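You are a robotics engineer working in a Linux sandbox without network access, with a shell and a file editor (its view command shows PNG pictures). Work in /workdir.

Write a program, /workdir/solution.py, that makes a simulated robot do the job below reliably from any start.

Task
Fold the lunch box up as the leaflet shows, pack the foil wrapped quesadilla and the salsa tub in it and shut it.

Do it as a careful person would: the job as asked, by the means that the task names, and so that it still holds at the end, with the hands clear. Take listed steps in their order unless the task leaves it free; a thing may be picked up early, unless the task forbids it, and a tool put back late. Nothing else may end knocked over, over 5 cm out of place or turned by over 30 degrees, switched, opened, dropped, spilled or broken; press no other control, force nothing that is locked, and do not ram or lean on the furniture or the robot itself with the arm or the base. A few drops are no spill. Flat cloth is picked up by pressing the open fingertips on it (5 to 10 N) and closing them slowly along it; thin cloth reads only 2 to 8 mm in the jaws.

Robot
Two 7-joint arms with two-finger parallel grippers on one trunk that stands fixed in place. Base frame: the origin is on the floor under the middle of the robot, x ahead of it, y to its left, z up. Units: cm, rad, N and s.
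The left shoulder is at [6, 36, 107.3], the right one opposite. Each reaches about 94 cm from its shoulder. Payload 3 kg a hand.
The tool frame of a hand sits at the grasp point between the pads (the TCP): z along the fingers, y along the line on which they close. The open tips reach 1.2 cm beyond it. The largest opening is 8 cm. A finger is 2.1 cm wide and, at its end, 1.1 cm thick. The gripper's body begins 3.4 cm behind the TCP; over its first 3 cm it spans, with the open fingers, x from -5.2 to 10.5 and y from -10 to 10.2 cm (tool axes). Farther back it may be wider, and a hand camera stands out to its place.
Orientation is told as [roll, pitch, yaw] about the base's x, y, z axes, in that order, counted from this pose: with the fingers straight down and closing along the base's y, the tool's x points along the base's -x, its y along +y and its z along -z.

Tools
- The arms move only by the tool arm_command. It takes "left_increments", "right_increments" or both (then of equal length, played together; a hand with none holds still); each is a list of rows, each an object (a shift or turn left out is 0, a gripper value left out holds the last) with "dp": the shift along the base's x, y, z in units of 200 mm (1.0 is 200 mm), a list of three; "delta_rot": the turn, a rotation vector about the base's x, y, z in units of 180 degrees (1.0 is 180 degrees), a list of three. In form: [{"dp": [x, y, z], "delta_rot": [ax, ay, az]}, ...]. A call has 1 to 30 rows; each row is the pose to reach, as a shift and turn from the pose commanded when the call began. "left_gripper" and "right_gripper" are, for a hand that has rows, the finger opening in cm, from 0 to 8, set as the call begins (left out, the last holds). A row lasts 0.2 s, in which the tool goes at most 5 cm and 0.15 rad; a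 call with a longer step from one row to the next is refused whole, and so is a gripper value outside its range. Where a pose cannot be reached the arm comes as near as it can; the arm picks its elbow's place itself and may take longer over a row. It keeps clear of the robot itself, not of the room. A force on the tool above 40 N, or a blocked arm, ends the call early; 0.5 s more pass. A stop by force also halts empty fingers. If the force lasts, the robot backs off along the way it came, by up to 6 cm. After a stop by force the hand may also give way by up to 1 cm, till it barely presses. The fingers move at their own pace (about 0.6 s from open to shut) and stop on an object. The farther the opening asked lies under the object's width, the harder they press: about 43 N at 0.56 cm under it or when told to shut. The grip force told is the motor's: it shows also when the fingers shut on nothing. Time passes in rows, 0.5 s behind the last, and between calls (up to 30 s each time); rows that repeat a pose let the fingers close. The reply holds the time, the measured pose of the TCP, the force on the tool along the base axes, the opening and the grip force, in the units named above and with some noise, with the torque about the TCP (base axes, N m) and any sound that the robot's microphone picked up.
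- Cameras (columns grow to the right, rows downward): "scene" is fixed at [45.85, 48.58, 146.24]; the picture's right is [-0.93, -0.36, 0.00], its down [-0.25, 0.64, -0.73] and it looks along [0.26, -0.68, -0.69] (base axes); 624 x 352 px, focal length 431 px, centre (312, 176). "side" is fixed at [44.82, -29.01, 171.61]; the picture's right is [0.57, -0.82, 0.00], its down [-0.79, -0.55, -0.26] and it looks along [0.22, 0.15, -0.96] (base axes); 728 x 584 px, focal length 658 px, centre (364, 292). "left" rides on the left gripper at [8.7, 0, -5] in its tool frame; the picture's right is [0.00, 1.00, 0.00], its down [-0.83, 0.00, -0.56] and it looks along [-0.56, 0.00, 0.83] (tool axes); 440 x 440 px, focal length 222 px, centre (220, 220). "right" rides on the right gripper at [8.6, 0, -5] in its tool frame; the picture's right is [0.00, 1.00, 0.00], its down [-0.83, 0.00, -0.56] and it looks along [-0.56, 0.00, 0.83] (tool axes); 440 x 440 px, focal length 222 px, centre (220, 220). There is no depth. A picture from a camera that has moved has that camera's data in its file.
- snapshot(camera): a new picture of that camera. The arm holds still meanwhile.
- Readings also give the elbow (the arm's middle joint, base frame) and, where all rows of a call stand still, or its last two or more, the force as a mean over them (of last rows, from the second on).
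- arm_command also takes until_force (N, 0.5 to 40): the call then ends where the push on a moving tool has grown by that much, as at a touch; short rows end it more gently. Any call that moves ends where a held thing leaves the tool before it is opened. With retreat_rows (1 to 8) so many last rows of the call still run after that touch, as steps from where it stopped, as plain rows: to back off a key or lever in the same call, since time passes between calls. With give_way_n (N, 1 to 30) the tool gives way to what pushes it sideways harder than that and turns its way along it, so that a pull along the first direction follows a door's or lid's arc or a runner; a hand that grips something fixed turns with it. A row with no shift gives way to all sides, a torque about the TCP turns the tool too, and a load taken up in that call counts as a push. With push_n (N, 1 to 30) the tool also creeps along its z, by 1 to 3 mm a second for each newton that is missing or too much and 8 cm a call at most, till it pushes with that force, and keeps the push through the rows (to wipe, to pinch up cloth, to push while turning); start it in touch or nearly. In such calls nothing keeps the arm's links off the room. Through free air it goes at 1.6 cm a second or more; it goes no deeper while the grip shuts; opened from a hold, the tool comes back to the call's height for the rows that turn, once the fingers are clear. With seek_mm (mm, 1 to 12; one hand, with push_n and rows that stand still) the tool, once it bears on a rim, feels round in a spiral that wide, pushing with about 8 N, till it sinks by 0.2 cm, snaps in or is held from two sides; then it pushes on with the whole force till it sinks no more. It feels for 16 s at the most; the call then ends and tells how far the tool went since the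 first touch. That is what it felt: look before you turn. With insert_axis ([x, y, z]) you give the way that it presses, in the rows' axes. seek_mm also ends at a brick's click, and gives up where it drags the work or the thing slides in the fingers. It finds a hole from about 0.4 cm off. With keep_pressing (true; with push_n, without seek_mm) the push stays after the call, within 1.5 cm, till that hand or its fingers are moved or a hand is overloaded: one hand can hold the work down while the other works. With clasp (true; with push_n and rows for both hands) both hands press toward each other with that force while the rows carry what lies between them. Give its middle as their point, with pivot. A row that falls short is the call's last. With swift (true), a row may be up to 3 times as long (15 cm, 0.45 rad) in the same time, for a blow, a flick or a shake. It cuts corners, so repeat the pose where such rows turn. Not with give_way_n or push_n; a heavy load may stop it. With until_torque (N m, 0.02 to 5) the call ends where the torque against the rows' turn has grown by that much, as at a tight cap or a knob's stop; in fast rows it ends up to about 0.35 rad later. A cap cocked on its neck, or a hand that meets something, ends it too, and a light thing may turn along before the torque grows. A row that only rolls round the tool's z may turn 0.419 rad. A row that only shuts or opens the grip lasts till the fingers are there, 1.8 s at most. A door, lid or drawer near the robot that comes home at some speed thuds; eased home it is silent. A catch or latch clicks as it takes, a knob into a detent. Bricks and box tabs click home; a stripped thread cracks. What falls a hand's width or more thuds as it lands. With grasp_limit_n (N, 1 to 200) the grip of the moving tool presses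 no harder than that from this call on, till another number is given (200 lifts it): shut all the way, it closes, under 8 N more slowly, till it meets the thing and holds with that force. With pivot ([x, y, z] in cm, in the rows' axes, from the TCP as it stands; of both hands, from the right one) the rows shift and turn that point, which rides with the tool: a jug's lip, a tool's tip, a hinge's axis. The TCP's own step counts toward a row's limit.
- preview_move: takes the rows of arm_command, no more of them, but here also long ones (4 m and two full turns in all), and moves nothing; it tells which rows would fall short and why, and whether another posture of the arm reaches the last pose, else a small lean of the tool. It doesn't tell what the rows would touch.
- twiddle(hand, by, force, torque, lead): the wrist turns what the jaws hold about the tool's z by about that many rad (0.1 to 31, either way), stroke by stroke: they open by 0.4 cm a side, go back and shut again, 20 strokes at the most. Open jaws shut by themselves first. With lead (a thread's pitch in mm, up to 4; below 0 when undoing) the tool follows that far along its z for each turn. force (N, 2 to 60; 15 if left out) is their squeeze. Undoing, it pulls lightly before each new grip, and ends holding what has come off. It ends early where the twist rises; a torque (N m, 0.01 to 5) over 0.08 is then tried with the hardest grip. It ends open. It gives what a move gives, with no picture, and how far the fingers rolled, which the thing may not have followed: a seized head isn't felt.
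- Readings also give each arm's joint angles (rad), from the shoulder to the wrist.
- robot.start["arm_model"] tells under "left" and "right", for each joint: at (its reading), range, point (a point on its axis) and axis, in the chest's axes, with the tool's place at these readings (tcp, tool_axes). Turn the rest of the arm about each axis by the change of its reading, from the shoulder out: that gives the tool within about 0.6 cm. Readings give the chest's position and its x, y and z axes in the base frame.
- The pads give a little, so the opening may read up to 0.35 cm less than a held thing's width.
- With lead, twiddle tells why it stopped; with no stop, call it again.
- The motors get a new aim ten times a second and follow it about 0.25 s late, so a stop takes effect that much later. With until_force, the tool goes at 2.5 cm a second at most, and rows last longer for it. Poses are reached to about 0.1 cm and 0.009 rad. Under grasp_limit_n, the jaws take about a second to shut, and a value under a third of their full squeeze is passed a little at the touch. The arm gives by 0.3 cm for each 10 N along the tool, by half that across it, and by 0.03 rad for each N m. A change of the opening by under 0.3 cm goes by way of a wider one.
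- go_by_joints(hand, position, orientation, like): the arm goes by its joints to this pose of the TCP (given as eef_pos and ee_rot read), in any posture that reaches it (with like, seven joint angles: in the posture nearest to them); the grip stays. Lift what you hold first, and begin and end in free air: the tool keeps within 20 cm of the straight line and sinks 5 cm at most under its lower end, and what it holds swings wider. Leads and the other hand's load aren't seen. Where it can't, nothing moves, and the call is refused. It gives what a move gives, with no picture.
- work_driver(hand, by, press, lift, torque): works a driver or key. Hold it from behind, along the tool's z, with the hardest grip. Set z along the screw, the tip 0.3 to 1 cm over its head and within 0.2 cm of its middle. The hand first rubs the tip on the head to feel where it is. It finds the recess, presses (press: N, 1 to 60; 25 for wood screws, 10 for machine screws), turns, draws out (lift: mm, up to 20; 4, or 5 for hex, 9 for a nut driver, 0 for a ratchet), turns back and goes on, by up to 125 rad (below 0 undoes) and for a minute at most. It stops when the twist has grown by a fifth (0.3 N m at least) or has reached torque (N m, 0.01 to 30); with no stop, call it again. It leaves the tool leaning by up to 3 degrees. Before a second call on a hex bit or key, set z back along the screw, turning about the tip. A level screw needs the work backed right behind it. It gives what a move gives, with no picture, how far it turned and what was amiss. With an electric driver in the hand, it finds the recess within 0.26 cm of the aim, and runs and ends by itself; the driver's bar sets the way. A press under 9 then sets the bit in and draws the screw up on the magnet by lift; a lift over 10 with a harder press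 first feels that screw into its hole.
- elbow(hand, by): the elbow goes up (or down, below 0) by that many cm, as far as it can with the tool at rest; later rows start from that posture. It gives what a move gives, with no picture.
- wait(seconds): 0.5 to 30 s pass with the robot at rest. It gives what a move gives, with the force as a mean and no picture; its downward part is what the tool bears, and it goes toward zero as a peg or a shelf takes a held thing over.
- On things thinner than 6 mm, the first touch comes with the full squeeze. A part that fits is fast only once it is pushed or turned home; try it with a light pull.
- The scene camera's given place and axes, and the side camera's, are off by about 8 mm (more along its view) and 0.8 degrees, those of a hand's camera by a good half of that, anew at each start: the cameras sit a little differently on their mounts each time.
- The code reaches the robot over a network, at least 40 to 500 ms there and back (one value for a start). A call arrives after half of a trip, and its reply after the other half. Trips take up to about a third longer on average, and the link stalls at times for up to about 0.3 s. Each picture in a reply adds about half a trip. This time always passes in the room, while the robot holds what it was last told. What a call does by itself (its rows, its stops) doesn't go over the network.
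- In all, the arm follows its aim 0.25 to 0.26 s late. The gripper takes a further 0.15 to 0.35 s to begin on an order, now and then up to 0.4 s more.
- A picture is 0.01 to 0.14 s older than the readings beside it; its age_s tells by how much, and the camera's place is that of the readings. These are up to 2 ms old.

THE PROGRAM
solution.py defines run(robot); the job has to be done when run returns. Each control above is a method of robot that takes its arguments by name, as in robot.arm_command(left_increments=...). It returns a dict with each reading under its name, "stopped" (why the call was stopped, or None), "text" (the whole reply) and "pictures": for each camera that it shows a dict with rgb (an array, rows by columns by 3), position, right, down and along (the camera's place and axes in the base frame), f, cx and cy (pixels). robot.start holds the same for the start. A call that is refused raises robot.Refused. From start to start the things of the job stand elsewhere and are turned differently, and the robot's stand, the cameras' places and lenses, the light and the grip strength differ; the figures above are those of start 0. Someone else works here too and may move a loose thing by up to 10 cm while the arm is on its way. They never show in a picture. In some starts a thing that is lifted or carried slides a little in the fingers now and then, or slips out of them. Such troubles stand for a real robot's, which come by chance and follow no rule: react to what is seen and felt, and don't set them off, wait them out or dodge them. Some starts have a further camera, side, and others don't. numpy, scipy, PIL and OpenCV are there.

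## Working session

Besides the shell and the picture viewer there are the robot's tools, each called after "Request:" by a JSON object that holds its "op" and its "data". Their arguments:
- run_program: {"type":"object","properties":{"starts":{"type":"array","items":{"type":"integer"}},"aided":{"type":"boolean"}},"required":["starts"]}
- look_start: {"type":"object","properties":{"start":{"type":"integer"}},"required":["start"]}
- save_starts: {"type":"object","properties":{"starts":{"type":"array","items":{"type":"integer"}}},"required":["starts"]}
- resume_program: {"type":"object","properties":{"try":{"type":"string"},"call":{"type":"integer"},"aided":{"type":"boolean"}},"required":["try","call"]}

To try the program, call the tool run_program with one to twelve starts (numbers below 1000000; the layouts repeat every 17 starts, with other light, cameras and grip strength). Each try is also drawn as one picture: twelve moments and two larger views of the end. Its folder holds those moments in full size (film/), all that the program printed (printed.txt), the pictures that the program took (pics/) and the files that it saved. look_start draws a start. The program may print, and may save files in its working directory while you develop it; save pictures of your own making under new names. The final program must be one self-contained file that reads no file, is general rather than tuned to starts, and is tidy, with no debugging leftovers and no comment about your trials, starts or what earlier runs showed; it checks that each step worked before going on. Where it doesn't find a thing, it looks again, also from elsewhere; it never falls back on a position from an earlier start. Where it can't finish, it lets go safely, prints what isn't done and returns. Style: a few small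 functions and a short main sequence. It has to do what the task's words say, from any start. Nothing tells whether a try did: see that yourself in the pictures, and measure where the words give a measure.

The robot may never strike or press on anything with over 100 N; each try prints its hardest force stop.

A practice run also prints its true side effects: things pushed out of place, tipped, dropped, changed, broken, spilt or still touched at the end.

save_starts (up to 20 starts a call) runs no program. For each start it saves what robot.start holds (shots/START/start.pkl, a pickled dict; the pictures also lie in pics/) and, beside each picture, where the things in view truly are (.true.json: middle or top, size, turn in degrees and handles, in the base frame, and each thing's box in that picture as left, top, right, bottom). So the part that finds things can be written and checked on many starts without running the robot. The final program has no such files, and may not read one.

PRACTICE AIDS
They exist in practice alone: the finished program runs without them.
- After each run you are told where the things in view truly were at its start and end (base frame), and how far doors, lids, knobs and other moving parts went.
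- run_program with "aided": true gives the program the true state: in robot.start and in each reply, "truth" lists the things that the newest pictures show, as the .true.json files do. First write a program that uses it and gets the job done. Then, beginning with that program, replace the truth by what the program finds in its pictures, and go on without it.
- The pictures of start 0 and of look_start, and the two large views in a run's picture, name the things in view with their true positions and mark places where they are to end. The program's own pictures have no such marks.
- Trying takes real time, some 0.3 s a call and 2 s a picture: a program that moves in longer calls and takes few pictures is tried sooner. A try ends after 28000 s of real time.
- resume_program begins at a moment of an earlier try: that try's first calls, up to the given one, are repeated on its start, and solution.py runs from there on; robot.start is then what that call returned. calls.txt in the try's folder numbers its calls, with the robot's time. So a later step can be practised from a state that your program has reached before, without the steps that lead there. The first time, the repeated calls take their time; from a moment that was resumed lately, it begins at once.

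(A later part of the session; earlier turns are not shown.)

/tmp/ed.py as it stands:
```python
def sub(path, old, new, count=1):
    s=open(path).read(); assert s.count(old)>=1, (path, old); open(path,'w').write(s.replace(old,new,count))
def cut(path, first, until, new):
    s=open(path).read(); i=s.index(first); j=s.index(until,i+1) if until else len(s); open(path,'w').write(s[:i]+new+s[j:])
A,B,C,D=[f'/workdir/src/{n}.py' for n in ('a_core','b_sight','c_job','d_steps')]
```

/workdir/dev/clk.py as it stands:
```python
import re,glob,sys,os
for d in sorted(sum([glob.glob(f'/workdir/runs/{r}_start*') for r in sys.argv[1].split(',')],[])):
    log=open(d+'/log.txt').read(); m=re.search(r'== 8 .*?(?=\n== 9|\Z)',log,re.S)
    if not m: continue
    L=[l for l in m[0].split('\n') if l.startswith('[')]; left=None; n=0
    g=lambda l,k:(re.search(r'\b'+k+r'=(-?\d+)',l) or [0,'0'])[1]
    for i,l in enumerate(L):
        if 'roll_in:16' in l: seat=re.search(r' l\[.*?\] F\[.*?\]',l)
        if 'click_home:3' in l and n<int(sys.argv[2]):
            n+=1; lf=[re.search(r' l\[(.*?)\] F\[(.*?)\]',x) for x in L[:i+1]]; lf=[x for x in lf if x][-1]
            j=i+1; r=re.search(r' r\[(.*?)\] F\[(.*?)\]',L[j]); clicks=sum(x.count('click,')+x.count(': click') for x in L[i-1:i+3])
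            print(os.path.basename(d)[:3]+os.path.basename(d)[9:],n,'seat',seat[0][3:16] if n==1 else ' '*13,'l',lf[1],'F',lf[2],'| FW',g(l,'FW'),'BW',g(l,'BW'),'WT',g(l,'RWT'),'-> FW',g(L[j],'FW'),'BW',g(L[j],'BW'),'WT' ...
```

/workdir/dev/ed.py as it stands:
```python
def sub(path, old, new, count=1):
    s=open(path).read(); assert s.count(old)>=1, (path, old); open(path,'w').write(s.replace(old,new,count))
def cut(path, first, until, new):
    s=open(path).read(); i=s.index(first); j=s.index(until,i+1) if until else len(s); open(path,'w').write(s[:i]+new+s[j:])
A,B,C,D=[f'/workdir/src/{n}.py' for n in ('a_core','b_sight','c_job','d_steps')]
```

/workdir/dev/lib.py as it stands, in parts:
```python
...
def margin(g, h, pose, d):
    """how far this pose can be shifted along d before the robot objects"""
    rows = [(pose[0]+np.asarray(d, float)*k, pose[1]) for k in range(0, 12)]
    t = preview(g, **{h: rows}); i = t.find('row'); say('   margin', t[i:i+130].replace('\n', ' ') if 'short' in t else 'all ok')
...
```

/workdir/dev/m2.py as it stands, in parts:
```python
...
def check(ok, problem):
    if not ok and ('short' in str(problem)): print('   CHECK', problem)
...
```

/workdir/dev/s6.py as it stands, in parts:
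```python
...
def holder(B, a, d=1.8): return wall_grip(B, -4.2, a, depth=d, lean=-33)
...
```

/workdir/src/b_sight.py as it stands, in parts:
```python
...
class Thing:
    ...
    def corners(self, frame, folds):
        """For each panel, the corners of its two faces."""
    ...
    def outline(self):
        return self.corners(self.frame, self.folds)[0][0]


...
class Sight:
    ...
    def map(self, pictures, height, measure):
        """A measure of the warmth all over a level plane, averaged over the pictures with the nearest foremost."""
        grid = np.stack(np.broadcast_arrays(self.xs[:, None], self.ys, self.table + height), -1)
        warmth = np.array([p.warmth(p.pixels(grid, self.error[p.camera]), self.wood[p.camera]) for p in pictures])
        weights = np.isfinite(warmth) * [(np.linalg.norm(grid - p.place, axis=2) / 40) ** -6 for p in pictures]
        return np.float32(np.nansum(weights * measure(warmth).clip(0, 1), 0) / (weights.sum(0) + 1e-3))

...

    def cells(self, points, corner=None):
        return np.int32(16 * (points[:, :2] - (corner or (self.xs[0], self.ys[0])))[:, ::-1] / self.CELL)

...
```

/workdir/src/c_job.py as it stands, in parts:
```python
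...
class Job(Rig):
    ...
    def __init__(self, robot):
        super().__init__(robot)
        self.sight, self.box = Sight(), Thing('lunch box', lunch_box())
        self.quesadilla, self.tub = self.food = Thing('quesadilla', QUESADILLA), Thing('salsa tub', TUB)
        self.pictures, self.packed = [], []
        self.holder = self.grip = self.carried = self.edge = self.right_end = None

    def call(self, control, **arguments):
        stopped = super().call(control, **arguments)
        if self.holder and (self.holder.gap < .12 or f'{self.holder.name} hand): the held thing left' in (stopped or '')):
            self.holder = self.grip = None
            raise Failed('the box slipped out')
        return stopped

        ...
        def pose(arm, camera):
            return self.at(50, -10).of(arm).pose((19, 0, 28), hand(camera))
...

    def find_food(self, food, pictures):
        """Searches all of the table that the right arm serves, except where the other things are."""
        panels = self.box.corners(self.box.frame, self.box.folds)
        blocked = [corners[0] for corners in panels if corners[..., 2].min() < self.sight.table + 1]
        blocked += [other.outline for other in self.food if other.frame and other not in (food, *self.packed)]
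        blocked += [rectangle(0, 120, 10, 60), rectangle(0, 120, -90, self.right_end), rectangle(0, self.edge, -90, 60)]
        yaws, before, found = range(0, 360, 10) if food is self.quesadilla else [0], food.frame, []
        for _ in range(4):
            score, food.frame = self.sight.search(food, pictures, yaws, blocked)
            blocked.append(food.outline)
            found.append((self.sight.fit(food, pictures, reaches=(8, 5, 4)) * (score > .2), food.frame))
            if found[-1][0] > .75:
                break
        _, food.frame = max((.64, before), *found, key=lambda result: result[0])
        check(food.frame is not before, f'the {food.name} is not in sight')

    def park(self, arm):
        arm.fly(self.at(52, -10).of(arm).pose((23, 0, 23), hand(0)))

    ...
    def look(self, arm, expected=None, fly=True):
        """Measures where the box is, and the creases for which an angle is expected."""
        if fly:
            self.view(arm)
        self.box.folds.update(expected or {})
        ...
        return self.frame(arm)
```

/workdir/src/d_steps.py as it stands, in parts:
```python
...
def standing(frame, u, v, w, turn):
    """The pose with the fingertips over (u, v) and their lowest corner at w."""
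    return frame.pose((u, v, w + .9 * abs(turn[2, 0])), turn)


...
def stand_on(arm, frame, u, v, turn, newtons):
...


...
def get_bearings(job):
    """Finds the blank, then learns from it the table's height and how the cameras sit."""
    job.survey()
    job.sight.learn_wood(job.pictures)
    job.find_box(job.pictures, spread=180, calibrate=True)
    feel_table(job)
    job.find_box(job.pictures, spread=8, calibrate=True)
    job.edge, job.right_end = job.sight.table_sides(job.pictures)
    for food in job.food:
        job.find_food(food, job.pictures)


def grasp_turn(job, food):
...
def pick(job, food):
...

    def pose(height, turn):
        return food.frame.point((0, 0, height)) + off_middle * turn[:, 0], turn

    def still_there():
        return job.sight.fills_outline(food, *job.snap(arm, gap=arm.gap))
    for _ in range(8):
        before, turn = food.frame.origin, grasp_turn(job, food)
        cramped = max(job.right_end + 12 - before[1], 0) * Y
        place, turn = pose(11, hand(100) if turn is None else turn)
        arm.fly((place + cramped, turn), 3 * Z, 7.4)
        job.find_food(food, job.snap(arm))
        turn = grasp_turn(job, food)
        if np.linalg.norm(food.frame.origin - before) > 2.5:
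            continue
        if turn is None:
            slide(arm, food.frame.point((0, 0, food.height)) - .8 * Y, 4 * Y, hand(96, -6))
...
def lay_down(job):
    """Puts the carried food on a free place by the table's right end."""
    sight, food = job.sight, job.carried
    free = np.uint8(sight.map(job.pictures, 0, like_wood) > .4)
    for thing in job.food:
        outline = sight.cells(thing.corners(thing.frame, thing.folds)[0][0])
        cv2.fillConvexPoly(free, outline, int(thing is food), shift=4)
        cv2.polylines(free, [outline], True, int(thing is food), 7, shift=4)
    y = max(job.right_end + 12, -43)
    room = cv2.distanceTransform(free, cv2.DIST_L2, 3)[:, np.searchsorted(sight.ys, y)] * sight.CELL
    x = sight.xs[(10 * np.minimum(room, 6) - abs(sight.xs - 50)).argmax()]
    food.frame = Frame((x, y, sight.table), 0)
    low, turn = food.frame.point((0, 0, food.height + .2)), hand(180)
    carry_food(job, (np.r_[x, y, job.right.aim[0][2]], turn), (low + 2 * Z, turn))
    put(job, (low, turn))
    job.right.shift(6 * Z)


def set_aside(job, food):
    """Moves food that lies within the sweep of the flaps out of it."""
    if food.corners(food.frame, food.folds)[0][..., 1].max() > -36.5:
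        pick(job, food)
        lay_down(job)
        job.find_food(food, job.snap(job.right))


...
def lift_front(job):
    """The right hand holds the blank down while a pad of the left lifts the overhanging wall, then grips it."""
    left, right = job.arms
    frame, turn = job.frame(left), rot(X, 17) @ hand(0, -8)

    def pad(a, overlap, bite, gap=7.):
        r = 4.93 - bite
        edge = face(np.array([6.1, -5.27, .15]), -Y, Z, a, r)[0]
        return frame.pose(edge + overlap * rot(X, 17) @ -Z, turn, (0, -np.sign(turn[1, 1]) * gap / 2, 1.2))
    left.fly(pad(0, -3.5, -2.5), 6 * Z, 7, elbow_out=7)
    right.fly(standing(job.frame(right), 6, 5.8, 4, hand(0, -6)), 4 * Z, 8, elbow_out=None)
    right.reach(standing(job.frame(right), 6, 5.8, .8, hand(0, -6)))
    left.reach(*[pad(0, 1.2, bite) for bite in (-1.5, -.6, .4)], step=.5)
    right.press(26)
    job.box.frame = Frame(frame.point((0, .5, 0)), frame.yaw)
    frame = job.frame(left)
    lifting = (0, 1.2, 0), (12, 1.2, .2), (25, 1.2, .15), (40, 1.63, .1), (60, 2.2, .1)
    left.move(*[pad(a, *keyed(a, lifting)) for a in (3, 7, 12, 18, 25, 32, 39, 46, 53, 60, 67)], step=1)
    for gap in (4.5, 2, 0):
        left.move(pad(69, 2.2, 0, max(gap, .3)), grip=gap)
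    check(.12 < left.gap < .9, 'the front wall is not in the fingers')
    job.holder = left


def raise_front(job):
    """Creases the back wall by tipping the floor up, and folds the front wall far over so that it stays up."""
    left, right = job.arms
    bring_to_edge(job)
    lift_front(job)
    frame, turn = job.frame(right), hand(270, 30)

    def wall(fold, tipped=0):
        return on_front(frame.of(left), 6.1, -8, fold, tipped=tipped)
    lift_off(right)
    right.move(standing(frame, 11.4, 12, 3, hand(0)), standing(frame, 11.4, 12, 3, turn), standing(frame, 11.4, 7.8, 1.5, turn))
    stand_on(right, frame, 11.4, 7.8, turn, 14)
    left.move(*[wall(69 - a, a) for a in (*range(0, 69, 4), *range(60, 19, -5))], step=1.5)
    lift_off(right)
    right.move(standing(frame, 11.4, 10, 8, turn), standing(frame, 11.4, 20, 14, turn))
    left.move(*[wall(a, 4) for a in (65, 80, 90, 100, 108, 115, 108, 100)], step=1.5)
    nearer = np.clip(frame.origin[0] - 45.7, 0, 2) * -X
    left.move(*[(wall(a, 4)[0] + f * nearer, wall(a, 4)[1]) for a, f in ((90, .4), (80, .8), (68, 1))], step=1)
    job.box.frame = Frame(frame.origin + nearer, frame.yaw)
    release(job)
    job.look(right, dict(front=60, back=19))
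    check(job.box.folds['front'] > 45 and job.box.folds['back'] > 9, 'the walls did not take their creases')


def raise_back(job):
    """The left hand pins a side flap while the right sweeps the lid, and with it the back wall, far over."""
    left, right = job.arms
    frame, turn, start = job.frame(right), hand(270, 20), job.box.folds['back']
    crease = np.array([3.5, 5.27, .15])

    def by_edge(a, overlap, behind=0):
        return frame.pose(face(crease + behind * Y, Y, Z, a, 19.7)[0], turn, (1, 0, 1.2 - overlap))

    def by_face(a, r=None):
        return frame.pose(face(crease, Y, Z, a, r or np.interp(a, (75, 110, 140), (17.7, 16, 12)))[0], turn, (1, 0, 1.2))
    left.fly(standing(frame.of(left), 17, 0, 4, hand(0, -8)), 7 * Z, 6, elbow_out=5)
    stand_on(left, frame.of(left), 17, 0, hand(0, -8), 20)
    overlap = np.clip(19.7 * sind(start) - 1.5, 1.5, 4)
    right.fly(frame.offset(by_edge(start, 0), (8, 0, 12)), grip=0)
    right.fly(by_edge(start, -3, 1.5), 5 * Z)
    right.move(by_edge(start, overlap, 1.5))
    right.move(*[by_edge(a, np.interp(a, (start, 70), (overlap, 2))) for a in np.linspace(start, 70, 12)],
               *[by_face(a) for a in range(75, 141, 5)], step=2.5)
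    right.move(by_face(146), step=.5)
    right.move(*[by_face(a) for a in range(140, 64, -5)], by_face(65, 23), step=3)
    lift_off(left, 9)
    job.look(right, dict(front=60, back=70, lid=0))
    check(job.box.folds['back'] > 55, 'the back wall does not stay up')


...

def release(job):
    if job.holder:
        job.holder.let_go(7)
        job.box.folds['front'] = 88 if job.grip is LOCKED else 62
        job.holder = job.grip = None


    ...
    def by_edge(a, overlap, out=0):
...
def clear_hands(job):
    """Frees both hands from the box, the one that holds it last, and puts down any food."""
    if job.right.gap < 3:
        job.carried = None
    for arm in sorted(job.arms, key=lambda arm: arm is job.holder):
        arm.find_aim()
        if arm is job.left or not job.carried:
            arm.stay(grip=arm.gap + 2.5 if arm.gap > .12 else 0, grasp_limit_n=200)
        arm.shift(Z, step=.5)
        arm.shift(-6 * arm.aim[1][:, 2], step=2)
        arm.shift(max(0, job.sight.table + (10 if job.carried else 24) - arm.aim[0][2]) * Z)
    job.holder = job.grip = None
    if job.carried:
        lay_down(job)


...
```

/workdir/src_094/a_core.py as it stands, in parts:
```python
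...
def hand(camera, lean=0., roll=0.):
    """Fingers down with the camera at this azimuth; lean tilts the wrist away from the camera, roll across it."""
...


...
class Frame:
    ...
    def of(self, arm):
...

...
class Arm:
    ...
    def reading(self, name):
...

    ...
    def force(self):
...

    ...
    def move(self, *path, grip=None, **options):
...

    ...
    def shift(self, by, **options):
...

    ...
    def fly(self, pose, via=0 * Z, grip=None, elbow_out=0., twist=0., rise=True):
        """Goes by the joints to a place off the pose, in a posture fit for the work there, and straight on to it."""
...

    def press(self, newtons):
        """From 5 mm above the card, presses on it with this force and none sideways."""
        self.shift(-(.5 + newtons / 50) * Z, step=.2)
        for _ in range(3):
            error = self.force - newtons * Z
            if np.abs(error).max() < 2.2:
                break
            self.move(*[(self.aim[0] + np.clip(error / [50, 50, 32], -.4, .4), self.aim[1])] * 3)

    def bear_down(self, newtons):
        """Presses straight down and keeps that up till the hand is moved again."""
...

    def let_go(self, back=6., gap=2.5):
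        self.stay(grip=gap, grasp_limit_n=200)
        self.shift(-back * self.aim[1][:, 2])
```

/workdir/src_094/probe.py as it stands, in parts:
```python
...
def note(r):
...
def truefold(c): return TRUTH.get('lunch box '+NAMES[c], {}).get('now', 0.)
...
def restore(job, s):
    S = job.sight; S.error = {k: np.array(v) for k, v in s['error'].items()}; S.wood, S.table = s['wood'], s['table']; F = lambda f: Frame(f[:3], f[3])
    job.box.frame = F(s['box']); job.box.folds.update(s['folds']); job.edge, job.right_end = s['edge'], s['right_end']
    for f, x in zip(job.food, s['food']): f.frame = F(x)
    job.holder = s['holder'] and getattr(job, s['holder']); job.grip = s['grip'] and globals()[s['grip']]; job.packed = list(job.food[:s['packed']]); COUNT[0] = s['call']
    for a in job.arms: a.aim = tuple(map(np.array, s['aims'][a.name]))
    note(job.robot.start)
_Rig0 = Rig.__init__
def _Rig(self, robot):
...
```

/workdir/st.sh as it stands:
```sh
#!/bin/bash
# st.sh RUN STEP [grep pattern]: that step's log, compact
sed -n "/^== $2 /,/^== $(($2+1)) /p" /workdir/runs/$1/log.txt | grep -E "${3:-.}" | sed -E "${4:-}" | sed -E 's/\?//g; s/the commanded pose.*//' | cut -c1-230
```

Request:
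{"op": "resume_program", "data": {"try": "094_start36", "call": 155, "aided": true}}

```text
start 36: the program ran to its end; ended at 281 s after 7 calls; force stops 2, the hardest at 51 N; side effects: lunch front is still touched; picture: runs/095_start36/film.png
truly, at the start (base frame, cm): lunch box middle [47.2, -6.7, 74.1], turned -146.0 degrees; foil wrapped quesadilla middle [38.5, -27.4, 74.8], turned -10.0 degrees; lunch box inside top [47.4, -7.0, 74.3], turned -146.0 degrees; salsa tub middle [52.3, -42.9, 75.0], turned 6.0 degrees; lunch box left wall top middle [58.6, 0.9, 74.1], turned to 0.0 degrees (shut 90.0, open 0.0); lunch box left inner wall middle [61.0, 2.5, 74.1], turned to 0.0 degrees (shut 90.0, open 0.0); lunch box left outer wall middle [56.2, -0.7, 74.1], turned to -0.0 degrees (shut 90.0, open 0.0); lunch box left back ear middle [59.9, -7.4, 74.1], turned to 0.0 degrees (shut 90.0, open 0.0); lunch box left front ear middle [51.5, 5.4, 74.1], turned to -0.0 degrees (shut 90.0, open 0.0); lunch box left lid wing middle [63.3, -14.7, 74.1], turned to 0.0 degrees (shut 90.0, open 0.0); lunch box back wall middle [51.5, -13.2, 74.1], turned to -0.0 degrees (shut 90.0, open 0.0); lunch box right lid wing middle [48.2, -24.6, 74.1], turned to 0.0 degrees (shut 90.0, open 0.0); lunch box leaflet middle [84.2, -16.3, 87.3], turned -98.0 degrees; lunch box lid middle [55.7, -19.6, 74.1], turned to -0.0 degrees (shut 90.0, open 0.0); lunch box front wall middle [42.9, -0.2, 74.1], turned to 0.0 degrees (shut 90.0, open 0.0); lunch box right back ear middle [42.8, -18.8, 74.1], turned to 0.0 degrees (shut 90.0, open 0.0)
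truly, at the end (base frame, cm): lunch box middle [38.5, -7.6, 76.2], turned -92.0 degrees; foil wrapped quesadilla middle [43.6, -40.8, 74.8], turned 0.0 degrees; lunch box inside top [38.9, -7.6, 76.3], turned -92.0 degrees; salsa tub middle [52.3, -42.9, 75.0], turned 6.0 degrees; lunch box left front ear middle [32.9, 2.5, 80.5], turned to 0.0 degrees (shut 90.0, open 0.0); lunch box front wall middle [32.5, -7.7, 79.6], turned to 60.6 degrees (shut 90.0, open 0.0); lunch box left outer wall middle [38.8, 3.3, 77.2], turned to 0.0 degrees (shut 90.0, open 0.0); lunch box left wall top middle [38.9, 6.2, 77.5], turned to 0.4 degrees (shut 90.0, open 0.0); lunch box left inner wall middle [39.0, 9.0, 77.8], turned to -0.0 degrees (shut 90.0, open 0.0); lunch box right front ear middle [32.2, -17.9, 78.6], turned to 0.1 degrees (shut 90.0, open 0.0); lunch box left back ear middle [46.4, 2.5, 76.1], turned to 0.1 degrees (shut 90.0, open 0.0); lunch box back wall middle [46.2, -7.7, 75.2], turned to 11.1 degrees (shut 90.0, open 0.0); lunch box right outer wall middle [38.1, -18.4, 75.3], turned to 2.5 degrees (shut 90.0, open 0.0); lunch box right wall top middle [38.1, -21.3, 75.2], turned to 1.3 degrees (shut 90.0, open 0.0); lunch box right back ear middle [45.7, -17.9, 74.3], turned to 1.8 degrees (shut 90.0, open 0.0); lunch box left lid wing middle [54.2, 1.0, 76.0], turned to 0.1 degrees (shut 90.0, open 0.0)
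truly, parts that move: lunch box left wall top turns from 90 (shut) to 0 (open) degrees: 0 at the start, 0 to 0.5 on the way, 0.4 at the end; lunch box left inner wall turns from 90 (shut) to 0 (open) degrees: 0 at the start, 0 to 0 on the way, -0 at the end; lunch box left outer wall turns from 90 (shut) to 0 (open) degrees: -0 at the start, -0.1 to 0.6 on the way, 0 at the end; lunch box left back ear turns from 90 (shut) to 0 (open) degrees: 0 at the start, 0 to 0.1 on the way, 0.1 at the end; lunch box left front ear turns from 90 (shut) to 0 (open) degrees: -0 at the start, -0 to -0 on the way, 0 at the end; lunch box left lid wing turns from 90 (shut) to 0 (open) degrees: 0 at the start, 0 to 0.1 on the way, 0.1 at the end; lunch box back wall turns from 90 (shut) to 0 (open) degrees: -0 at the start, -0 to 22.8 on the way, 11.1 at the end; lunch box right lid wing turns from 90 (shut) to 0 (open) degrees: 0 at the start, 0 to 1.4 on the way, 1.4 at the end
start [ 43.33 -14.96  83.72] [ 19.1  -35.21 136.89] [-0.38  0.21  0.81  2.64 -0.15  0.34 -0.98] 273.5
None time_s: 274.6
left_eef_pos: [31.91, -2.26, 82.38]
left_ee_rot: [0.312, -0.119, -1.67]
left_contact_force: [-0.4, 0.1, 0.4]
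left_wrist_torque: [-0.1, -0.03, 0.0]
left_finger_gap: 0.25
left_grasp_force:
elbow [ 43.34 -14.94  83.71] [ 19.1  -35.21 136.89] [-0.38  0.21  0.81  2.64 -0.15  0.34 -0.98] 274.6
up [ 43.41 -15.07  87.97] [ 13.43 -32.4  138.59] [-0.52  0.03  1.02  2.65  0.18  0.47 -1.22] 275.5
up [ 43.35 -14.77  92.19] [  8.3  -29.63 139.27] [-0.48 -0.17  1.    2.62  0.43  0.64 -1.38] 276.4
up [ 43.45 -14.79  96.45] [  4.37 -28.06 139.22] [-0.42 -0.31  0.92  2.58  0.5   0.8  -1.43] 277.3
up [ 43.39 -15.1  100.51] [  1.21 -27.04 138.2 ] [-0.4  -0.42  0.86  2.54  0.53  0.95 -1.45] 278.2
None time_s: 280.0
left_eef_pos: [31.97, -2.3, 82.39]
left_ee_rot: [0.312, -0.119, -1.67]
left_contact_force: [0.1, -0.6, 0.4]
left_wrist_torque: [-0.05, -0.04, 0.02]
left_finger_gap: 0.25
left_grasp_force
elbow [ 43.41 -15.11 100.54] [  4.39 -34.47 139.73] [ 0.24 -0.28  0.24  2.56  0.23  0.86 -1.23] 280.0
None time_s: 281.0
left_eef_pos: [31.96, -2.28, 82.39]
left_ee_rot: [0.312, -0.119, -1.67]
left_contact_force: [0.0, 1.4, -0.4]
left_wrist_torque: [-0.1, -0.02, 0.02]
left_finger_gap: 0.25
left_grasp_force
elbow [ 43.39 -15.04 100.55] [  4.39 -34.47 139.73] [ 0.24 -0.28  0.24  2.56  0.23  0.86 -1.23] 281.0
```

```bash
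cd /workdir; python3 dev/clk.py 092,094 12 | cut -c1-200 | head -60; ./st.sh 094_start41 8 'lock_right|click_home' 's/ (LBE|LFE|LIW|LOW|LWT|RBE|RFE|LID|TF)=[-0-9]*\??//g' | head -42
```

```text
0921 1 seat 8.8 1.8 5.8]  l 8.8 1.8 5.9 F 0.6 0.2 5.7 | FW 92 BW 86 WT 68 -> FW 91 BW 86 WT 92 r 7.9 -0.4 1.8 F 4.6 -7.9 29.9 CLICK
09210 1 seat 8.9 1.9 5.6]  l 8.7 1.9 5.8 F 0.1 0.7 6.5 | FW 92 BW 84 WT 68 -> FW 92 BW 84 WT 71 r 8.1 -0.4 1.8 F 3.3 -10.8 28.3 
09210 2 seat               l 8.8 2.0 5.8 F 1.6 0.1 4.6 | FW 92 BW 84 WT 70 -> FW 92 BW 84 WT 71 r 8.0 -0.3 1.8 F 3.7 1.1 28.4 
09210 3 seat               l 8.9 2.1 5.7 F 0.4 0.2 6.6 | FW 92 BW 84 WT 68 -> FW 92 BW 84 WT 71 r 8.0 -0.2 1.8 F 2.0 7.4 26.7 
09210 4 seat               l 8.8 2.2 6.0 F 1.5 1.0 -0.2 | FW 82 BW 83 WT 72 -> FW 83 BW 83 WT 80 r 8.0 -0.2 1.8 F 4.1 -7.9 30.3 CLICK
09211 1 seat 8.9 1.7 5.8]  l 8.9 1.8 5.8 F -0.6 1.0 5.6 | FW 92 BW 86 WT 69 -> FW 92 BW 86 WT 71 r 7.9 -0.4 1.8 F 3.7 5.5 26.6 
09211 2 seat               l 9.1 1.7 6.0 F -0.5 -0.2 2.8 | FW 90 BW 86 WT 80 -> FW 90 BW 86 WT 92 r 8.0 -0.3 1.8 F 2.8 -1.8 28.2 CLICK
09215 1 seat 8.9 1.9 5.7]  l 8.9 1.9 5.8 F -0.2 -0.5 4.4 | FW 92 BW 85 WT 67 -> FW 91 BW 85 WT 92 r 8.0 -0.4 1.8 F 5.4 -7.9 31.2 CLICK
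09216 1 seat 8.9 1.8 5.7]  l 8.9 1.8 5.9 F -0.5 -0.2 3.7 | FW 91 BW 85 WT 68 -> FW 91 BW 85 WT 92 r 8.0 -0.5 1.8 F 4.6 -7.3 29.2 CLICK
0924 1 seat 8.8 1.9 5.7]  l 8.8 1.9 5.8 F -0.2 0.3 5.4 | FW 92 BW 85 WT 69 -> FW 92 BW 85 WT 69 r 8.0 -0.4 2.1 F 4.6 -6.1 28.0 
0924 2 seat               l 8.9 1.8 6.0 F 0.7 -0.9 1.6 | FW 90 BW 85 WT 67 -> FW 89 BW 85 WT 92 r 7.9 -0.2 1.8 F 4.5 -5.8 27.6 CLICK
0925 1 seat 8.8 2.0 5.7]  l 9.0 2.0 5.8 F 0.2 0.0 5.1 | FW 92 BW 84 WT 69 -> FW 92 BW 84 WT 71 r 8.0 -0.5 1.8 F 3.9 0.1 23.3 
0925 2 seat               l 8.9 2.0 5.9 F -1.0 0.4 3.4 | FW 91 BW 84 WT 69 -> FW 91 BW 84 WT 91 r 8.0 -0.6 1.8 F 3.4 -5.1 27.6 CLICK
0926 1 seat 8.8 1.9 5.7]  l 8.8 1.8 5.8 F -0.6 0.8 5.1 | FW 92 BW 86 WT 69 -> FW 91 BW 86 WT 92 r 8.0 -0.4 1.8 F 4.0 -7.8 29.3 CLICK
0927 1 seat 8.9 1.8 5.8]  l 9.1 1.8 5.9 F -0.0 1.0 5.6 | FW 91 BW 86 WT 69 -> FW 91 BW 86 WT 92 r 8.0 -0.5 1.8 F 5.3 -5.6 26.2 CLICK
0928 1 seat 8.9 2.0 5.7]  l 8.9 2.0 5.8 F -1.0 1.1 5.9 | FW 92 BW 84 WT 68 -> FW 91 BW 84 WT 84 r 8.0 -0.5 1.8 F 3.2 -6.7 27.4 CLICK
0929 1 seat 8.8 2.0 5.7]  l 8.8 1.9 5.9 F 0.2 0.3 5.2 | FW 91 BW 85 WT 68 -> FW 91 BW 85 WT 84 r 8.0 -0.6 1.8 F 4.4 -8.6 27.5 CLICK
09434 1 seat 8.8 1.8 5.8]  l 8.9 1.7 5.9 F 1.9 0.8 5.9 | FW 91 BW 86 WT 68 -> FW 91 BW 86 WT 91 r 7.9 -0.4 1.8 F 5.4 -8.2 30.3 CLICK
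09437 1 seat 8.9 1.8 5.8]  l 8.9 1.7 5.9 F 0.6 0.4 4.2 | FW 91 BW 86 WT 68 -> FW 91 BW 86 WT 92 r 8.0 -0.4 1.8 F 5.6 -7.8 27.4 CLICK
09440 1 seat 9.0 1.8 5.7]  l 8.8 1.9 5.8 F 0.6 -0.0 4.2 | FW 92 BW 86 WT 68 -> FW 91 BW 86 WT 81 r 8.0 -0.4 1.9 F 3.6 -5.2 26.0 CLICK
09441 1 seat 8.8 1.8 5.8]  l 8.8 1.7 5.9 F -0.0 -0.1 5.8 | FW 92 BW 86 WT 68 -> FW 92 BW 86 WT 71 r 8.0 -0.5 1.8 F 5.0 6.4 28.4 
09441 2 seat               l 8.9 2.3 6.0 F 0.8 0.7 0.8 | FW 82 BW 86 WT 69 -> FW 82 BW 86 WT 69 r 8.0 -0.4 2.2 F 5.0 -10.7 27.9 
09441 3 seat               l 8.8 2.2 5.8 F 4.0 1.5 2.7 | FW 82 BW 87 WT 64 -> FW 82 BW 87 WT 70 r 7.9 -0.6 2.0 F 7.0 -8.9 27.9 
09441 4 seat               l 8.7 2.2 6.1 F 1.0 0.5 1.1 | FW 82 BW 84 WT 68 -> FW 82 BW 84 WT 68 r 8.0 -0.3 2.2 F 5.3 -9.8 28.7 
09441 5 seat               l 8.8 2.4 6.0 F 2.0 0.1 -0.4 | FW 80 BW 80 WT 59 -> FW 82 BW 82 WT 68 r 8.0 -0.2 1.9 F 5.2 -4.6 26.6 
09441 6 seat               l 8.8 3.0 5.7 F 0.4 -0.4 0.5 | FW 81 BW 81 WT 61 -> FW 81 BW 81 WT 62 r 8.0 -0.2 2.3 F -0.0 0.1 0.8 
09441 7 seat               l 8.8 3.0 5.7 F 0.4 -0.4 0.5 | FW 81 BW 81 WT 62 -> FW 81 BW 81 WT 63 r 8.0 -0.2 2.1 F 4.4 -6.2 27.7 
09441 8 seat               l 9.8 1.7 5.7 F -2.0 -1.2 5.6 | FW 92 BW 85 WT 60 -> FW 92 BW 85 WT 62 r 8.6 -0.9 1.8 F 2.8 -6.5 29.0 
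09441 9 seat               l 10.0 3.2 6.0 F 0.6 -0.3 0.1 | FW 55 BW 85 WT 60 -> FW 59 BW 85 WT 61 r 8.5 -0.4 1.8 F 2.3 0.7 28.8 
09441 10 seat               l 10.8 3.3 5.9 F -0.3 -0.4 -0.9 | FW 56 BW 70 WT 62 -> FW 56 BW 69 WT 62 r 7.6 0.1 1.9 F 1.3 4.2 28.2 
09441 11 seat               l 11.6 4.1 6.0 F 0.1 0.8 0.2 | FW 56 BW 60 WT 58 -> FW 56 BW 59 WT 58 r 6.6 0.5 1.9 F 1.6 0.5 28.2 
09441 12 seat               l 11.9 4.7 5.8 F -1.2 -0.0 -0.7 | FW 55 BW 60 WT 54 -> FW 54 BW 61 WT 57 r 6.3 0.5 1.8 F 2.3 -8.0 29.5 
09442 1 seat 8.9 1.7 5.8]  l 9.0 1.8 5.9 F -0.1 -0.5 3.2 | FW 92 BW 86 WT 69 -> FW 92 BW 86 WT 69 r 8.1 -0.6 2.1 F 3.3 -5.8 26.7 
09442 2 seat               l 8.9 1.9 6.0 F -0.2 1.1 2.5 | FW 88 BW 86 WT 74 -> FW 87 BW 86 WT 84 r 8.0 -0.5 1.8 F 3.1 -6.1 27.0 CLICK
09443 1 seat 9.1 1.9 5.7]  l 9.0 1.8 5.9 F 0.3 0.0 4.1 | FW 91 BW 84 WT 68 -> FW 91 BW 84 WT 91 r 8.0 -0.5 1.8 F 3.4 -9.1 27.7 CLICK
09444 1 seat 8.9 1.8 5.8]  l 8.9 1.8 5.9 F -1.0 0.5 5.3 | FW 91 BW 85 WT 65 -> FW 91 BW 85 WT 67 r 7.9 -0.4 2.3 F -1.4 0.0 -0.4 CLICK
09444 2 seat               l 8.9 1.8 5.9 F -1.0 0.5 5.3 | FW 91 BW 85 WT 67 -> FW 91 BW 85 WT 85 r 8.0 -0.3 1.8 F 3.2 -5.2 29.0 CLICK
09445 1 seat 8.8 1.8 5.8]  l 9.0 1.6 6.0 F -0.1 0.5 2.7 | FW 90 BW 86 WT 69 -> FW 90 BW 86 WT 92 r 8.0 -0.5 1.8 F 2.8 -8.3 29.2 CLICK
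09446 1 seat 9.2 1.9 5.8]  l 9.2 1.8 5.9 F -0.1 -0.1 5.0 | FW 91 BW 86 WT 69 -> FW 91 BW 86 WT 92 r 8.0 -0.7 1.8 F 6.1 -7.2 28.6 CLICK
09447 1 seat 8.8 1.8 5.7]  l 8.8 1.8 5.9 F -0.7 0.2 5.8 | FW 91 BW 85 WT 68 -> FW 91 BW 85 WT 92 r 8.0 -0.4 1.8 F 4.4 -7.3 29.0 CLICK
09448 1 seat 9.0 1.8 5.7]  l 8.9 1.8 5.9 F -0.3 0.1 1.8 | FW 91 BW 85 WT 67 -> FW 90 BW 85 WT 68 r 8.0 -0.5 2.3 F -0.1 -0.1 -0.6 CLICK
09448 2 seat               l 8.9 1.8 5.9 F -1.4 1.9 2.7 | FW 90 BW 85 WT 68 -> FW 89 BW 85 WT 82 r 8.0 -0.4 1.9 F 2.2 -6.6 27.6 CLICK
== 8 lock_right_side t 565.5
[281] lock_right_side:11 l[15.0 0.7 24.2] F[0.5 0.2 0.2] g7.97 r[3.5 -5.3 4.5] F[-0.3 1.7 3.0] g0.25 | BW=63 FW=89 ROW=45 RWT=3 @54.5,-9.9,-93
[282] lock_right_side:11 l[14.9 6.8 12.9] F[-0.6 -0.1 2.2] g7.97 r[3.6 -5.3 4.5] F[-0.2 0.8 3.6] g0.25 | BW=64 FW=89 ROW=45 RWT=3 @54.5,-9.8,-93
[283] lock_right_side:11 l[15.0 6.6 8.9] F[-0.5 -1.2 -0.5] g7.97 r[3.6 -5.3 4.5] F[1.2 0.6 4.2] g0.25 | BW=64 FW=89 ROW=45 RWT=3 @54.5,-9.8,-93
[284] lock_right_side:12 l[9.5 2.2 7.4] F[0.5 1.5 0.1] g7.97 r[3.6 -5.3 4.5] F[-0.3 0.4 4.2] g0.25 | BW=64 FW=89 LLW=2 ROW=45 RWT=2 @54.5,-9.8,-93
[285] lock_right_side:13 l[9.0 1.5 6.9] F[0.3 1.9 -0.7] g7.98 r[3.6 -5.3 4.5] F[-2.1 -0.2 3.3] g0.25 | BW=64 FW=89 LLW=2 ROW=45 RWT=2 @54.4,-9.8,-93
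[286] lock_right_side:13 l[8.9 1.6 7.0] F[0.4 0.8 -0.9] g7.98 r[3.6 -5.2 4.5] F[-0.1 -1.4 4.2] g0.25 | BW=64 FW=90 LLW=2 ROW=45 RWT=2 @54.4,-9.8,-93
[287] lock_right_side:14 l[8.8 1.7 5.8] F[0.8 1.5 14.5] g7.95 r[3.5 -5.2 4.5] F[0.2 1.6 3.3] g0.25 | BW=88 FW=91 ROW=45 RWT=2 @54.4,-9.9,-93
[290] lock_right_side:17 l[8.9 1.7 5.8] F[2.0 3.9 15.7] g7.94 r[3.7 -5.2 24.6] F[0.7 -0.1 -0.7] g2.47 | BW=86 FW=93 ROW=45 RWT=2 @54.4,-9.9,-93
[291] lock_right_side:17 l[8.9 1.7 5.8] F[1.7 0.9 15.4] g7.95 r[14.9 2.4 24.2] F[-0.8 1.1 -1.0] g2.47 | BW=86 FW=93 ROW=45 RWT=2 @54.4,-9.9,-93
[292] lock_right_side:17 l[8.9 1.7 5.8] F[1.7 0.9 15.4] g7.95 | BW=86 FW=93 ROW=45 RWT=2 @54.4,-9.9,-93
   FIT lock_right_side:17 lunch box q=0.90 err [-0.17  0.1   0.  ] -0.1 prior [-0.01  0.12] front 94/93 back 87/86 right side 47/45
[301] lock_right_side:22 l[8.9 1.7 5.8] F[-2.2 1.9 9.8] g7.97 | BW=86 FW=92 LLW=2 RIW=102 ROW=89 RWT=70 @54.3,-9.9,-93
[302] lock_right_side:22 l[8.9 1.7 5.8] F[0.0 0.8 5.0] g7.97 | BW=86 FW=92 LLW=2 RIW=102 ROW=89 RWT=70 @54.3,-9.9,-93
[303] click_home:2 l[8.9 1.7 5.9] F[-0.6 1.8 4.6] g7.97 r[7.7 -0.5 2.4] F[1.1 0.6 0.9] g1.45 | BW=86 FW=92 LLW=2 RIW=104 ROW=90 RWT=69 @54.3,-9.9,-93
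[304] click_home:2 l[8.9 1.7 5.9] F[-1.2 1.0 5.4] g7.97 r[7.9 -0.6 2.2] F[-1.1 0.0 1.0] g1.42 | BW=86 FW=92 LLW=2 RIW=107 ROW=90 RWT=69 @54.3,-9.9,-93
[305] click_home:3 l[8.8 1.7 5.9] F[-0.0 -0.1 5.8] g7.96 r[8.0 -0.6 2.2] F[1.1 0.2 0.8] g0.94 | BW=86 FW=92 LLW=2 RIW=112 ROW=90 RWT=68 @54.3,-9.8,-93
[306] click_home:4 l[8.8 1.7 5.8] F[1.2 1.3 5.5] g7.95 r[8.0 -0.5 1.8] F[5.0 6.4 28.4] g0.97 | BW=86 FW=92 RIW=109 ROW=90 RWT=71 @54.4,-9.8,-92
[307] click_home:5 l[8.8 1.7 5.8] F[1.5 0.1 5.0] g7.95 r[8.0 -0.5 2.2] F[0.6 -0.7 3.1] g2.97 | BW=86 FW=92 RIW=99 ROW=90 RWT=68 @54.4,-9.8,-92
[308] click_home:7 l[8.9 1.8 5.8] F[0.6 0.4 5.1] g7.96 r[8.0 -0.5 2.1] F[0.1 2.2 5.1] g2.97 | BW=86 FW=92 RIW=97 ROW=89 RWT=70 @54.3,-9.9,-92
[309] click_home:8 l[8.9 1.8 5.8] F[0.6 1.2 5.7] g7.96 r[7.9 -0.6 2.1] F[0.8 -0.1 5.7] g1.39 | BW=86 FW=92 RIW=106 ROW=90 RWT=70 @54.3,-9.9,-92
[310] lock_right_side:28 l[8.8 1.9 5.7] F[0.2 -1.6 14.3] g8.00 r[7.9 -0.6 2.1] F[-0.7 2.1 5.7] g1.39 | BW=86 FW=92 RIW=106 ROW=90 RWT=70 @54.3,-9.9,-92
[311] lock_right_side:22 l[8.9 1.8 5.8] F[-1.1 0.6 4.6] g7.99 r[7.9 -0.6 2.1] F[-0.3 -0.5 5.8] g1.39 | BW=86 FW=92 RIW=106 ROW=90 RWT=70 @54.3,-9.9,-92
[312] lock_right_side:22 l[8.9 1.8 5.9] F[-0.6 -0.7 -0.3] g7.99 r[7.9 -0.6 2.1] F[0.1 -0.7 5.0] g1.39 | BW=86 FW=92 RIW=106 ROW=90 RWT=71 @54.3,-9.9,-92
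[313] click_home:2 r[7.9 -0.4 2.2] F[0.2 1.2 3.9] g1.39 | BW=86 FW=82 RIW=107 ROW=90 RWT=69 @53.9,-9.9,-92
[314] click_home:2 l[8.9 2.3 6.0] F[0.8 0.7 0.8] g8.00 r[7.8 -0.5 2.2] F[0.8 -0.2 0.5] g1.42 | BW=86 FW=82 RIW=106 ROW=90 RWT=68 @54.0,-9.9,-91
[315] click_home:3 r[8.0 -0.5 2.2] F[1.0 -0.2 0.4] g0.91 | BW=86 FW=82 LLW=2 RIW=111 ROW=90 RWT=69 @54.2,-9.7,-93
[316] click_home:4 l[8.8 1.7 6.0] F[1.9 1.5 0.0] g7.97 r[8.0 -0.4 2.2] F[5.0 -10.7 27.9] g0.91 | BW=86 FW=82 LLW=2 RIW=111 ROW=90 RWT=69 @54.2,-9.7,-93
[317] click_home:5 l[8.7 1.7 6.0] F[0.6 -0.1 1.0] g7.98 r[8.0 -0.4 2.2] F[-0.4 -0.9 2.1] g2.97 | BW=87 FW=81 LLW=2 RIW=100 ROW=89 RWT=66 @54.3,-9.7,-93
[318] click_home:7 l[9.2 2.6 6.0] F[0.1 0.6 -0.1] g7.97 r[7.4 -0.6 2.3] F[-0.3 -0.6 4.7] g2.96 | BW=87 FW=80 RIW=97 ROW=89 RWT=63 @53.8,-10.3,-90
[319] click_home:8 l[9.1 2.0 6.0] F[0.6 1.9 0.5] g7.98 r[7.8 -0.5 2.3] F[1.2 -0.5 2.0] g1.52 | BW=87 FW=80 RIW=111 ROW=90 RWT=61 @54.1,-10.1,-92
[320] lock_right_side:28 l[9.0 2.1 5.6] F[-0.2 0.9 15.0] g7.98 r[7.8 -0.6 2.3] F[2.7 0.6 2.7] g1.49 | BW=87 FW=80 RIW=112 ROW=90 RWT=60 @54.1,-10.1,-92
[321] lock_right_side:22 l[8.8 2.6 5.6] F[1.4 3.2 5.8] g7.95 r[7.9 -0.7 2.3] F[1.6 0.2 3.1] g1.41 | BW=87 FW=87 RIW=113 ROW=90 RWT=61 @53.9,-9.9,-90
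[322] lock_right_side:22 l[8.8 2.4 5.7] F[1.2 0.5 1.7] g7.96 r[7.8 -0.7 2.3] F[1.3 0.3 2.5] g1.40 | BW=87 FW=83 LLW=3 RIW=113 ROW=90 RWT=62 @53.9,-10.0,-90
[323] click_home:2 l[8.8 2.5 5.8] F[2.7 0.2 1.9] g7.96 r[7.8 -0.6 2.3] F[3.5 -0.2 -2.6] g1.45 | BW=87 FW=83 LLW=3 RIW=112 ROW=90 RWT=62 @53.9,-9.9,-90
[324] click_home:2 l[8.8 2.4 5.8] F[3.1 -0.1 2.4] g7.96 r[7.7 -0.6 2.3] F[3.3 -1.1 -1.0] g1.45 | BW=87 FW=83 LLW=2 RIW=112 ROW=90 RWT=62 @54.0,-9.9,-90
[325] click_home:3 l[8.8 2.2 5.8] F[4.0 1.5 2.7] g7.96 r[8.0 -0.6 2.3] F[5.1 -2.1 0.5] g0.96 | BW=87 FW=82 LLW=2 RIW=116 ROW=90 RWT=64 @54.1,-9.8,-91
[326] click_home:4 l[8.8 2.4 5.8] F[4.3 3.0 1.9] g7.93 r[7.9 -0.6 2.0] F[7.0 -8.9 27.9] g1.00 | BW=87 FW=82 RIW=110 ROW=90 RWT=70 @54.1,-9.8,-90
[327] click_home:5 l[8.8 2.2 5.8] F[2.1 2.2 2.7] g7.95 r[7.9 -0.5 2.2] F[2.0 -1.4 3.2] g2.98 | BW=87 FW=82 RIW=100 ROW=90 RWT=66 @54.0,-9.9,-91
[328] click_home:7 l[8.8 2.2 5.8] F[2.5 1.7 2.4] g7.96 r[7.6 -0.3 2.2] F[0.7 -0.2 2.1] g2.98 | BW=82 FW=82 RIW=97 ROW=90 RWT=66 @54.0,-9.9,-91
[329] click_home:8 l[8.8 2.3 5.8] F[2.5 0.5 3.5] g7.96 r[7.8 -0.3 2.2] F[3.5 -2.1 2.7] g1.32 | BW=82 FW=82 RIW=108 ROW=90 RWT=67 @53.9,-9.9,-91
[330] lock_right_side:28 l[8.9 2.6 5.3] F[2.1 6.1 13.5] g7.90 r[7.7 -0.3 2.2] F[3.2 -0.1 2.4] g1.46 | BW=82 FW=87 RIW=107 ROW=90 RWT=67 @53.9,-9.9,-91
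```

```bash
cd /workdir; cat > /tmp/e4.py <<'EOF'
exec(open('/workdir/dev/ed.py').read())
# A
sub(D, '''    release(job)
    job.look(right, dict(front=60, back=19))
    check(job.box.folds['front'] > 45 and job.box.folds['back'] > 9, 'the walls did not take their creases')
''', '''    release(job, 4.2)
    job.look(right, dict(front=60, back=19))
    check(job.box.folds['front'] > 40, 'the front wall does not stay up')
''')
cut(D, '''    frame, turn, start = job.frame(right), hand(270, 20), job.box.folds['back']''', '''    def by_edge(a, overlap, behind=0):''',
'''    left.fly(standing(job.frame(left), 17, 0, 4, hand(0, -8)), 7 * Z, 6, elbow_out=5)
    stand_on(left, job.frame(left), 17, 0, hand(0, -8), 20)
    frame = job.look(right, dict(front=job.box.folds['front'], back=max(job.box.folds['back'], 19)))
    crease, turn, start = np.array([3.5, 5.27, .15]), hand(270, 20), job.box.folds['back']
    check(start > 9, 'the lid does not stand off the table')

''')
sub(D, '''    left.fly(standing(frame.of(left), 17, 0, 4, hand(0, -8)), 7 * Z, 6, elbow_out=5)
    stand_on(left, frame.of(left), 17, 0, hand(0, -8), 20)
''', '')
sub(D, '''def release(job):
    if job.holder:
        job.holder.let_go(7)''', '''def release(job, gap=2.5):
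    if job.holder:
        job.holder.let_go(7, gap)''')
sub(A, "def let_go(self, back=6., gap=2.5):", "def let_go(self, back, gap):")
# B
sub(A, '''    def press(self, newtons):''', '''    def rise(self, height):
        """Goes straight up, a little at a time, and does not let the elbow swing out."""
        for z in np.arange(height, self.aim[0][2] + .5, -4)[::-1]:
            if abs(self.reading('elbow')[1]) > 40:
                self.rig.call('elbow', hand=self.name, by=30)
            self.shift((z - self.aim[0][2]) * Z)

    def press(self, newtons):''')
sub(D, "        arm.shift(max(0, job.sight.table + (10 if job.carried else 24) - arm.aim[0][2]) * Z)\n",
       "        arm.rise(job.sight.table + (10 if job.carried and arm is job.right else 24))\n")
# D
sub(B, '''    def cells(self, points, corner=None):''', '''    def paint(self, image, outline, value):
        """Fills an outline on a map, with a margin."""
        cv2.fillConvexPoly(image, self.cells(outline), value, shift=4)
        cv2.polylines(image, [self.cells(outline)], True, value, 7, shift=4)

    def cells(self, points, corner=None):''')
sub(C, '''    def park(self, arm):''', '''    def find_loose_food(self):
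        """Finds the food that is not packed in the survey, and maps where the table would be bare without it."""
        self.bare = np.uint8(self.sight.map(self.pictures, 0, like_wood) > .4)
        for food in self.food:
            if food not in self.packed:
                self.find_food(food, self.pictures)
                self.sight.paint(self.bare, food.outline, 1)

    def park(self, arm):''')
sub(C, "self.edge = self.right_end = None", "self.edge = self.right_end = self.bare = None")
sub(D, '''    for food in job.food:
        job.find_food(food, job.pictures)
''', '''    job.find_loose_food()
''')
sub(D, '''        for food in job.food:
            if food not in job.packed:
                job.find_food(food, job.pictures)
''', '''        job.find_loose_food()
''')
cut(D, "    free = np.uint8(sight.map(job.pictures, 0, like_wood) > .4)", "    y = max(job.right_end + 12, -43)", '''    free = job.bare.copy()
    for other in job.others(food):
        sight.paint(free, other.outline, 0)
''')
sub(D, "(10 * np.minimum(room, 6) - abs(sight.xs - 50))", "(10 * np.minimum(room, 5) - abs(sight.xs - 52))")
sub(C, "        blocked += [other.outline for other in self.food if other.frame and other not in (food, *self.packed)]\n", "        blocked += [other.outline for other in self.others(food)]\n")
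sub(C, '''    def find_food(self''', '''    def others(self, food):
        """The rest of the food that is known to lie on the table."""
        return [other for other in self.food if other.frame and other not in (food, *self.packed)]

    def find_food(self''')
sub(D, "cramped = max(job.right_end + 12 - before[1], 0) * Y", "cramped = np.maximum((40, job.right_end + 12, 0) - before, 0)")
sub(D, "if food.corners(food.frame, food.folds)[0][..., 1].max() > -36.5:", "if food.outline[:, 1].max() > -36.5:")
# F
sub(D, "4 * Z, 8, elbow_out=None)", "4 * Z, 8, elbow_out=None if job.edge < 33 else 7)")
# probe
sub('/workdir/src/probe.py', "    note(job.robot.start)\n_Rig0", "    note(job.robot.start); job.bare = np.uint8((S.xs[:, None] > job.edge) & (S.xs[:, None] < 68) & (S.ys > job.right_end))\n_Rig0")
EOF
python3 /tmp/e4.py; cat > /tmp/x.py <<'EOF'
_roll0 = roll_in
def roll_in(job, arm):
    _roll0(job, arm); left = job.left
    def show(t): print(t, f'{left.pose[0][2]-z0:.2f} F{left.force[2]:.1f} FW{truefold("front"):.1f} BW{truefold("back"):.1f} WT{truefold("right rim"):.0f}', TRUTH['lunch box']['centre'][:2], f'rF{arm.force[2]:.1f}')
    for rep in range(2):
        z0 = left.pose[0][2]; show('seat')
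        for d in (.3, .1, .1, .05, .05, .05, .05, .05, .05, .05, .05, .05, .05, .05, .05):
            left.move(*[(left.aim[0] + d * Z, left.aim[1])] * 5); show(d)
            if truefold('front') < 85.5: break
        left.bear_down(15)
    raise SystemExit
RETRY = False
_run0 = run
def run(robot):
    try: _run0(robot)
    except SystemExit: pass
EOF
./res.sh 094_start34 8 8 /tmp/x.py; cat dev/m2.py | sed -n 1,30p | cut -c1-260
```

```text
'call': 246
"""mock run of src/: usage m2.py START [first step] [last step]"""
import sys, os, time; sys.path.insert(0,'/workdir/dev')
import mock as MK, model as MD, common
os.makedirs('/tmp/mk',exist_ok=True); os.chdir('/tmp/mk')
exec(''.join(open('/workdir/src/'+f).read() for f in ('a_core.py','b_sight.py','c_job.py','d_steps.py')))
np.set_printoptions(precision=1, suppress=True, linewidth=200)
EDGES=[40,40,30,35,40,40,30,25,30,30,35,40,30,40,25,40,25]
AB={'front':'FW','back':'BW','lid':'LID','tuck':'TF',**{f'{s} {a}':s[0].upper()+b for s in('left','right') for a,b in (('side','OW'),('rim','WT'),('inner','IW'),('front ear','FE'),('back ear','BE'),('wing','LW'))}}
def check(ok, problem):
    if not ok and ('short' in str(problem)): print('   CHECK', problem)
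def where():
    f = sys._getframe(1); out=[]
    while f:
        n=f.f_code.co_qualname
        if f.f_code.co_filename=='<string>' and not n.startswith(('Rig.','Arm.')) and '<' not in n and n not in('attempt','run'): out.append(f'{f.f_code.co_name}:{f.f_lineno-f.f_code.co_firstlineno}')
        f=f.f_back
    return '<'.join(out[:2])
REPORT={}; VERB=os.environ.get('V')
Arm.gap=property(lambda a: 4.3 if a.side>0 and (a.rig.carried or 'pick' in where()) else max(.25,float(a.reading('finger_gap'))))
_slide=slide
def slide(arm,start,by,turn):
    _slide(arm,start,by,turn); f=min(arm.rig.food,key=lambda f:np.linalg.norm(f.frame.origin-start)); f.frame=Frame(f.frame.origin+by,f.frame.yaw)
def setup(st, hulls=True):
    global m, job, T, RIGHT, ST
    ST=st
    m=MK.Mock(st); T=common.truth(st); RIGHT={26.2:-53,21.2:-58,16.2:-63}.get(T.get('white lid',{}).get('centre',[0,26.2])[1],-53)
    RIGHT={7:-58,8:-63,11:-63,16:-58}.get(st%17,RIGHT); job=Job(m); REPORT.clear(); m.check(); Y0=m.worst['elbow']
    tf=lambda n: Frame([*T[n]['centre'][:2],74.],T[n]['yaw'])
    def find_box(p, *a, **k):
        if job.box.frame is None: job.box.frame=tf('lunch box')
```

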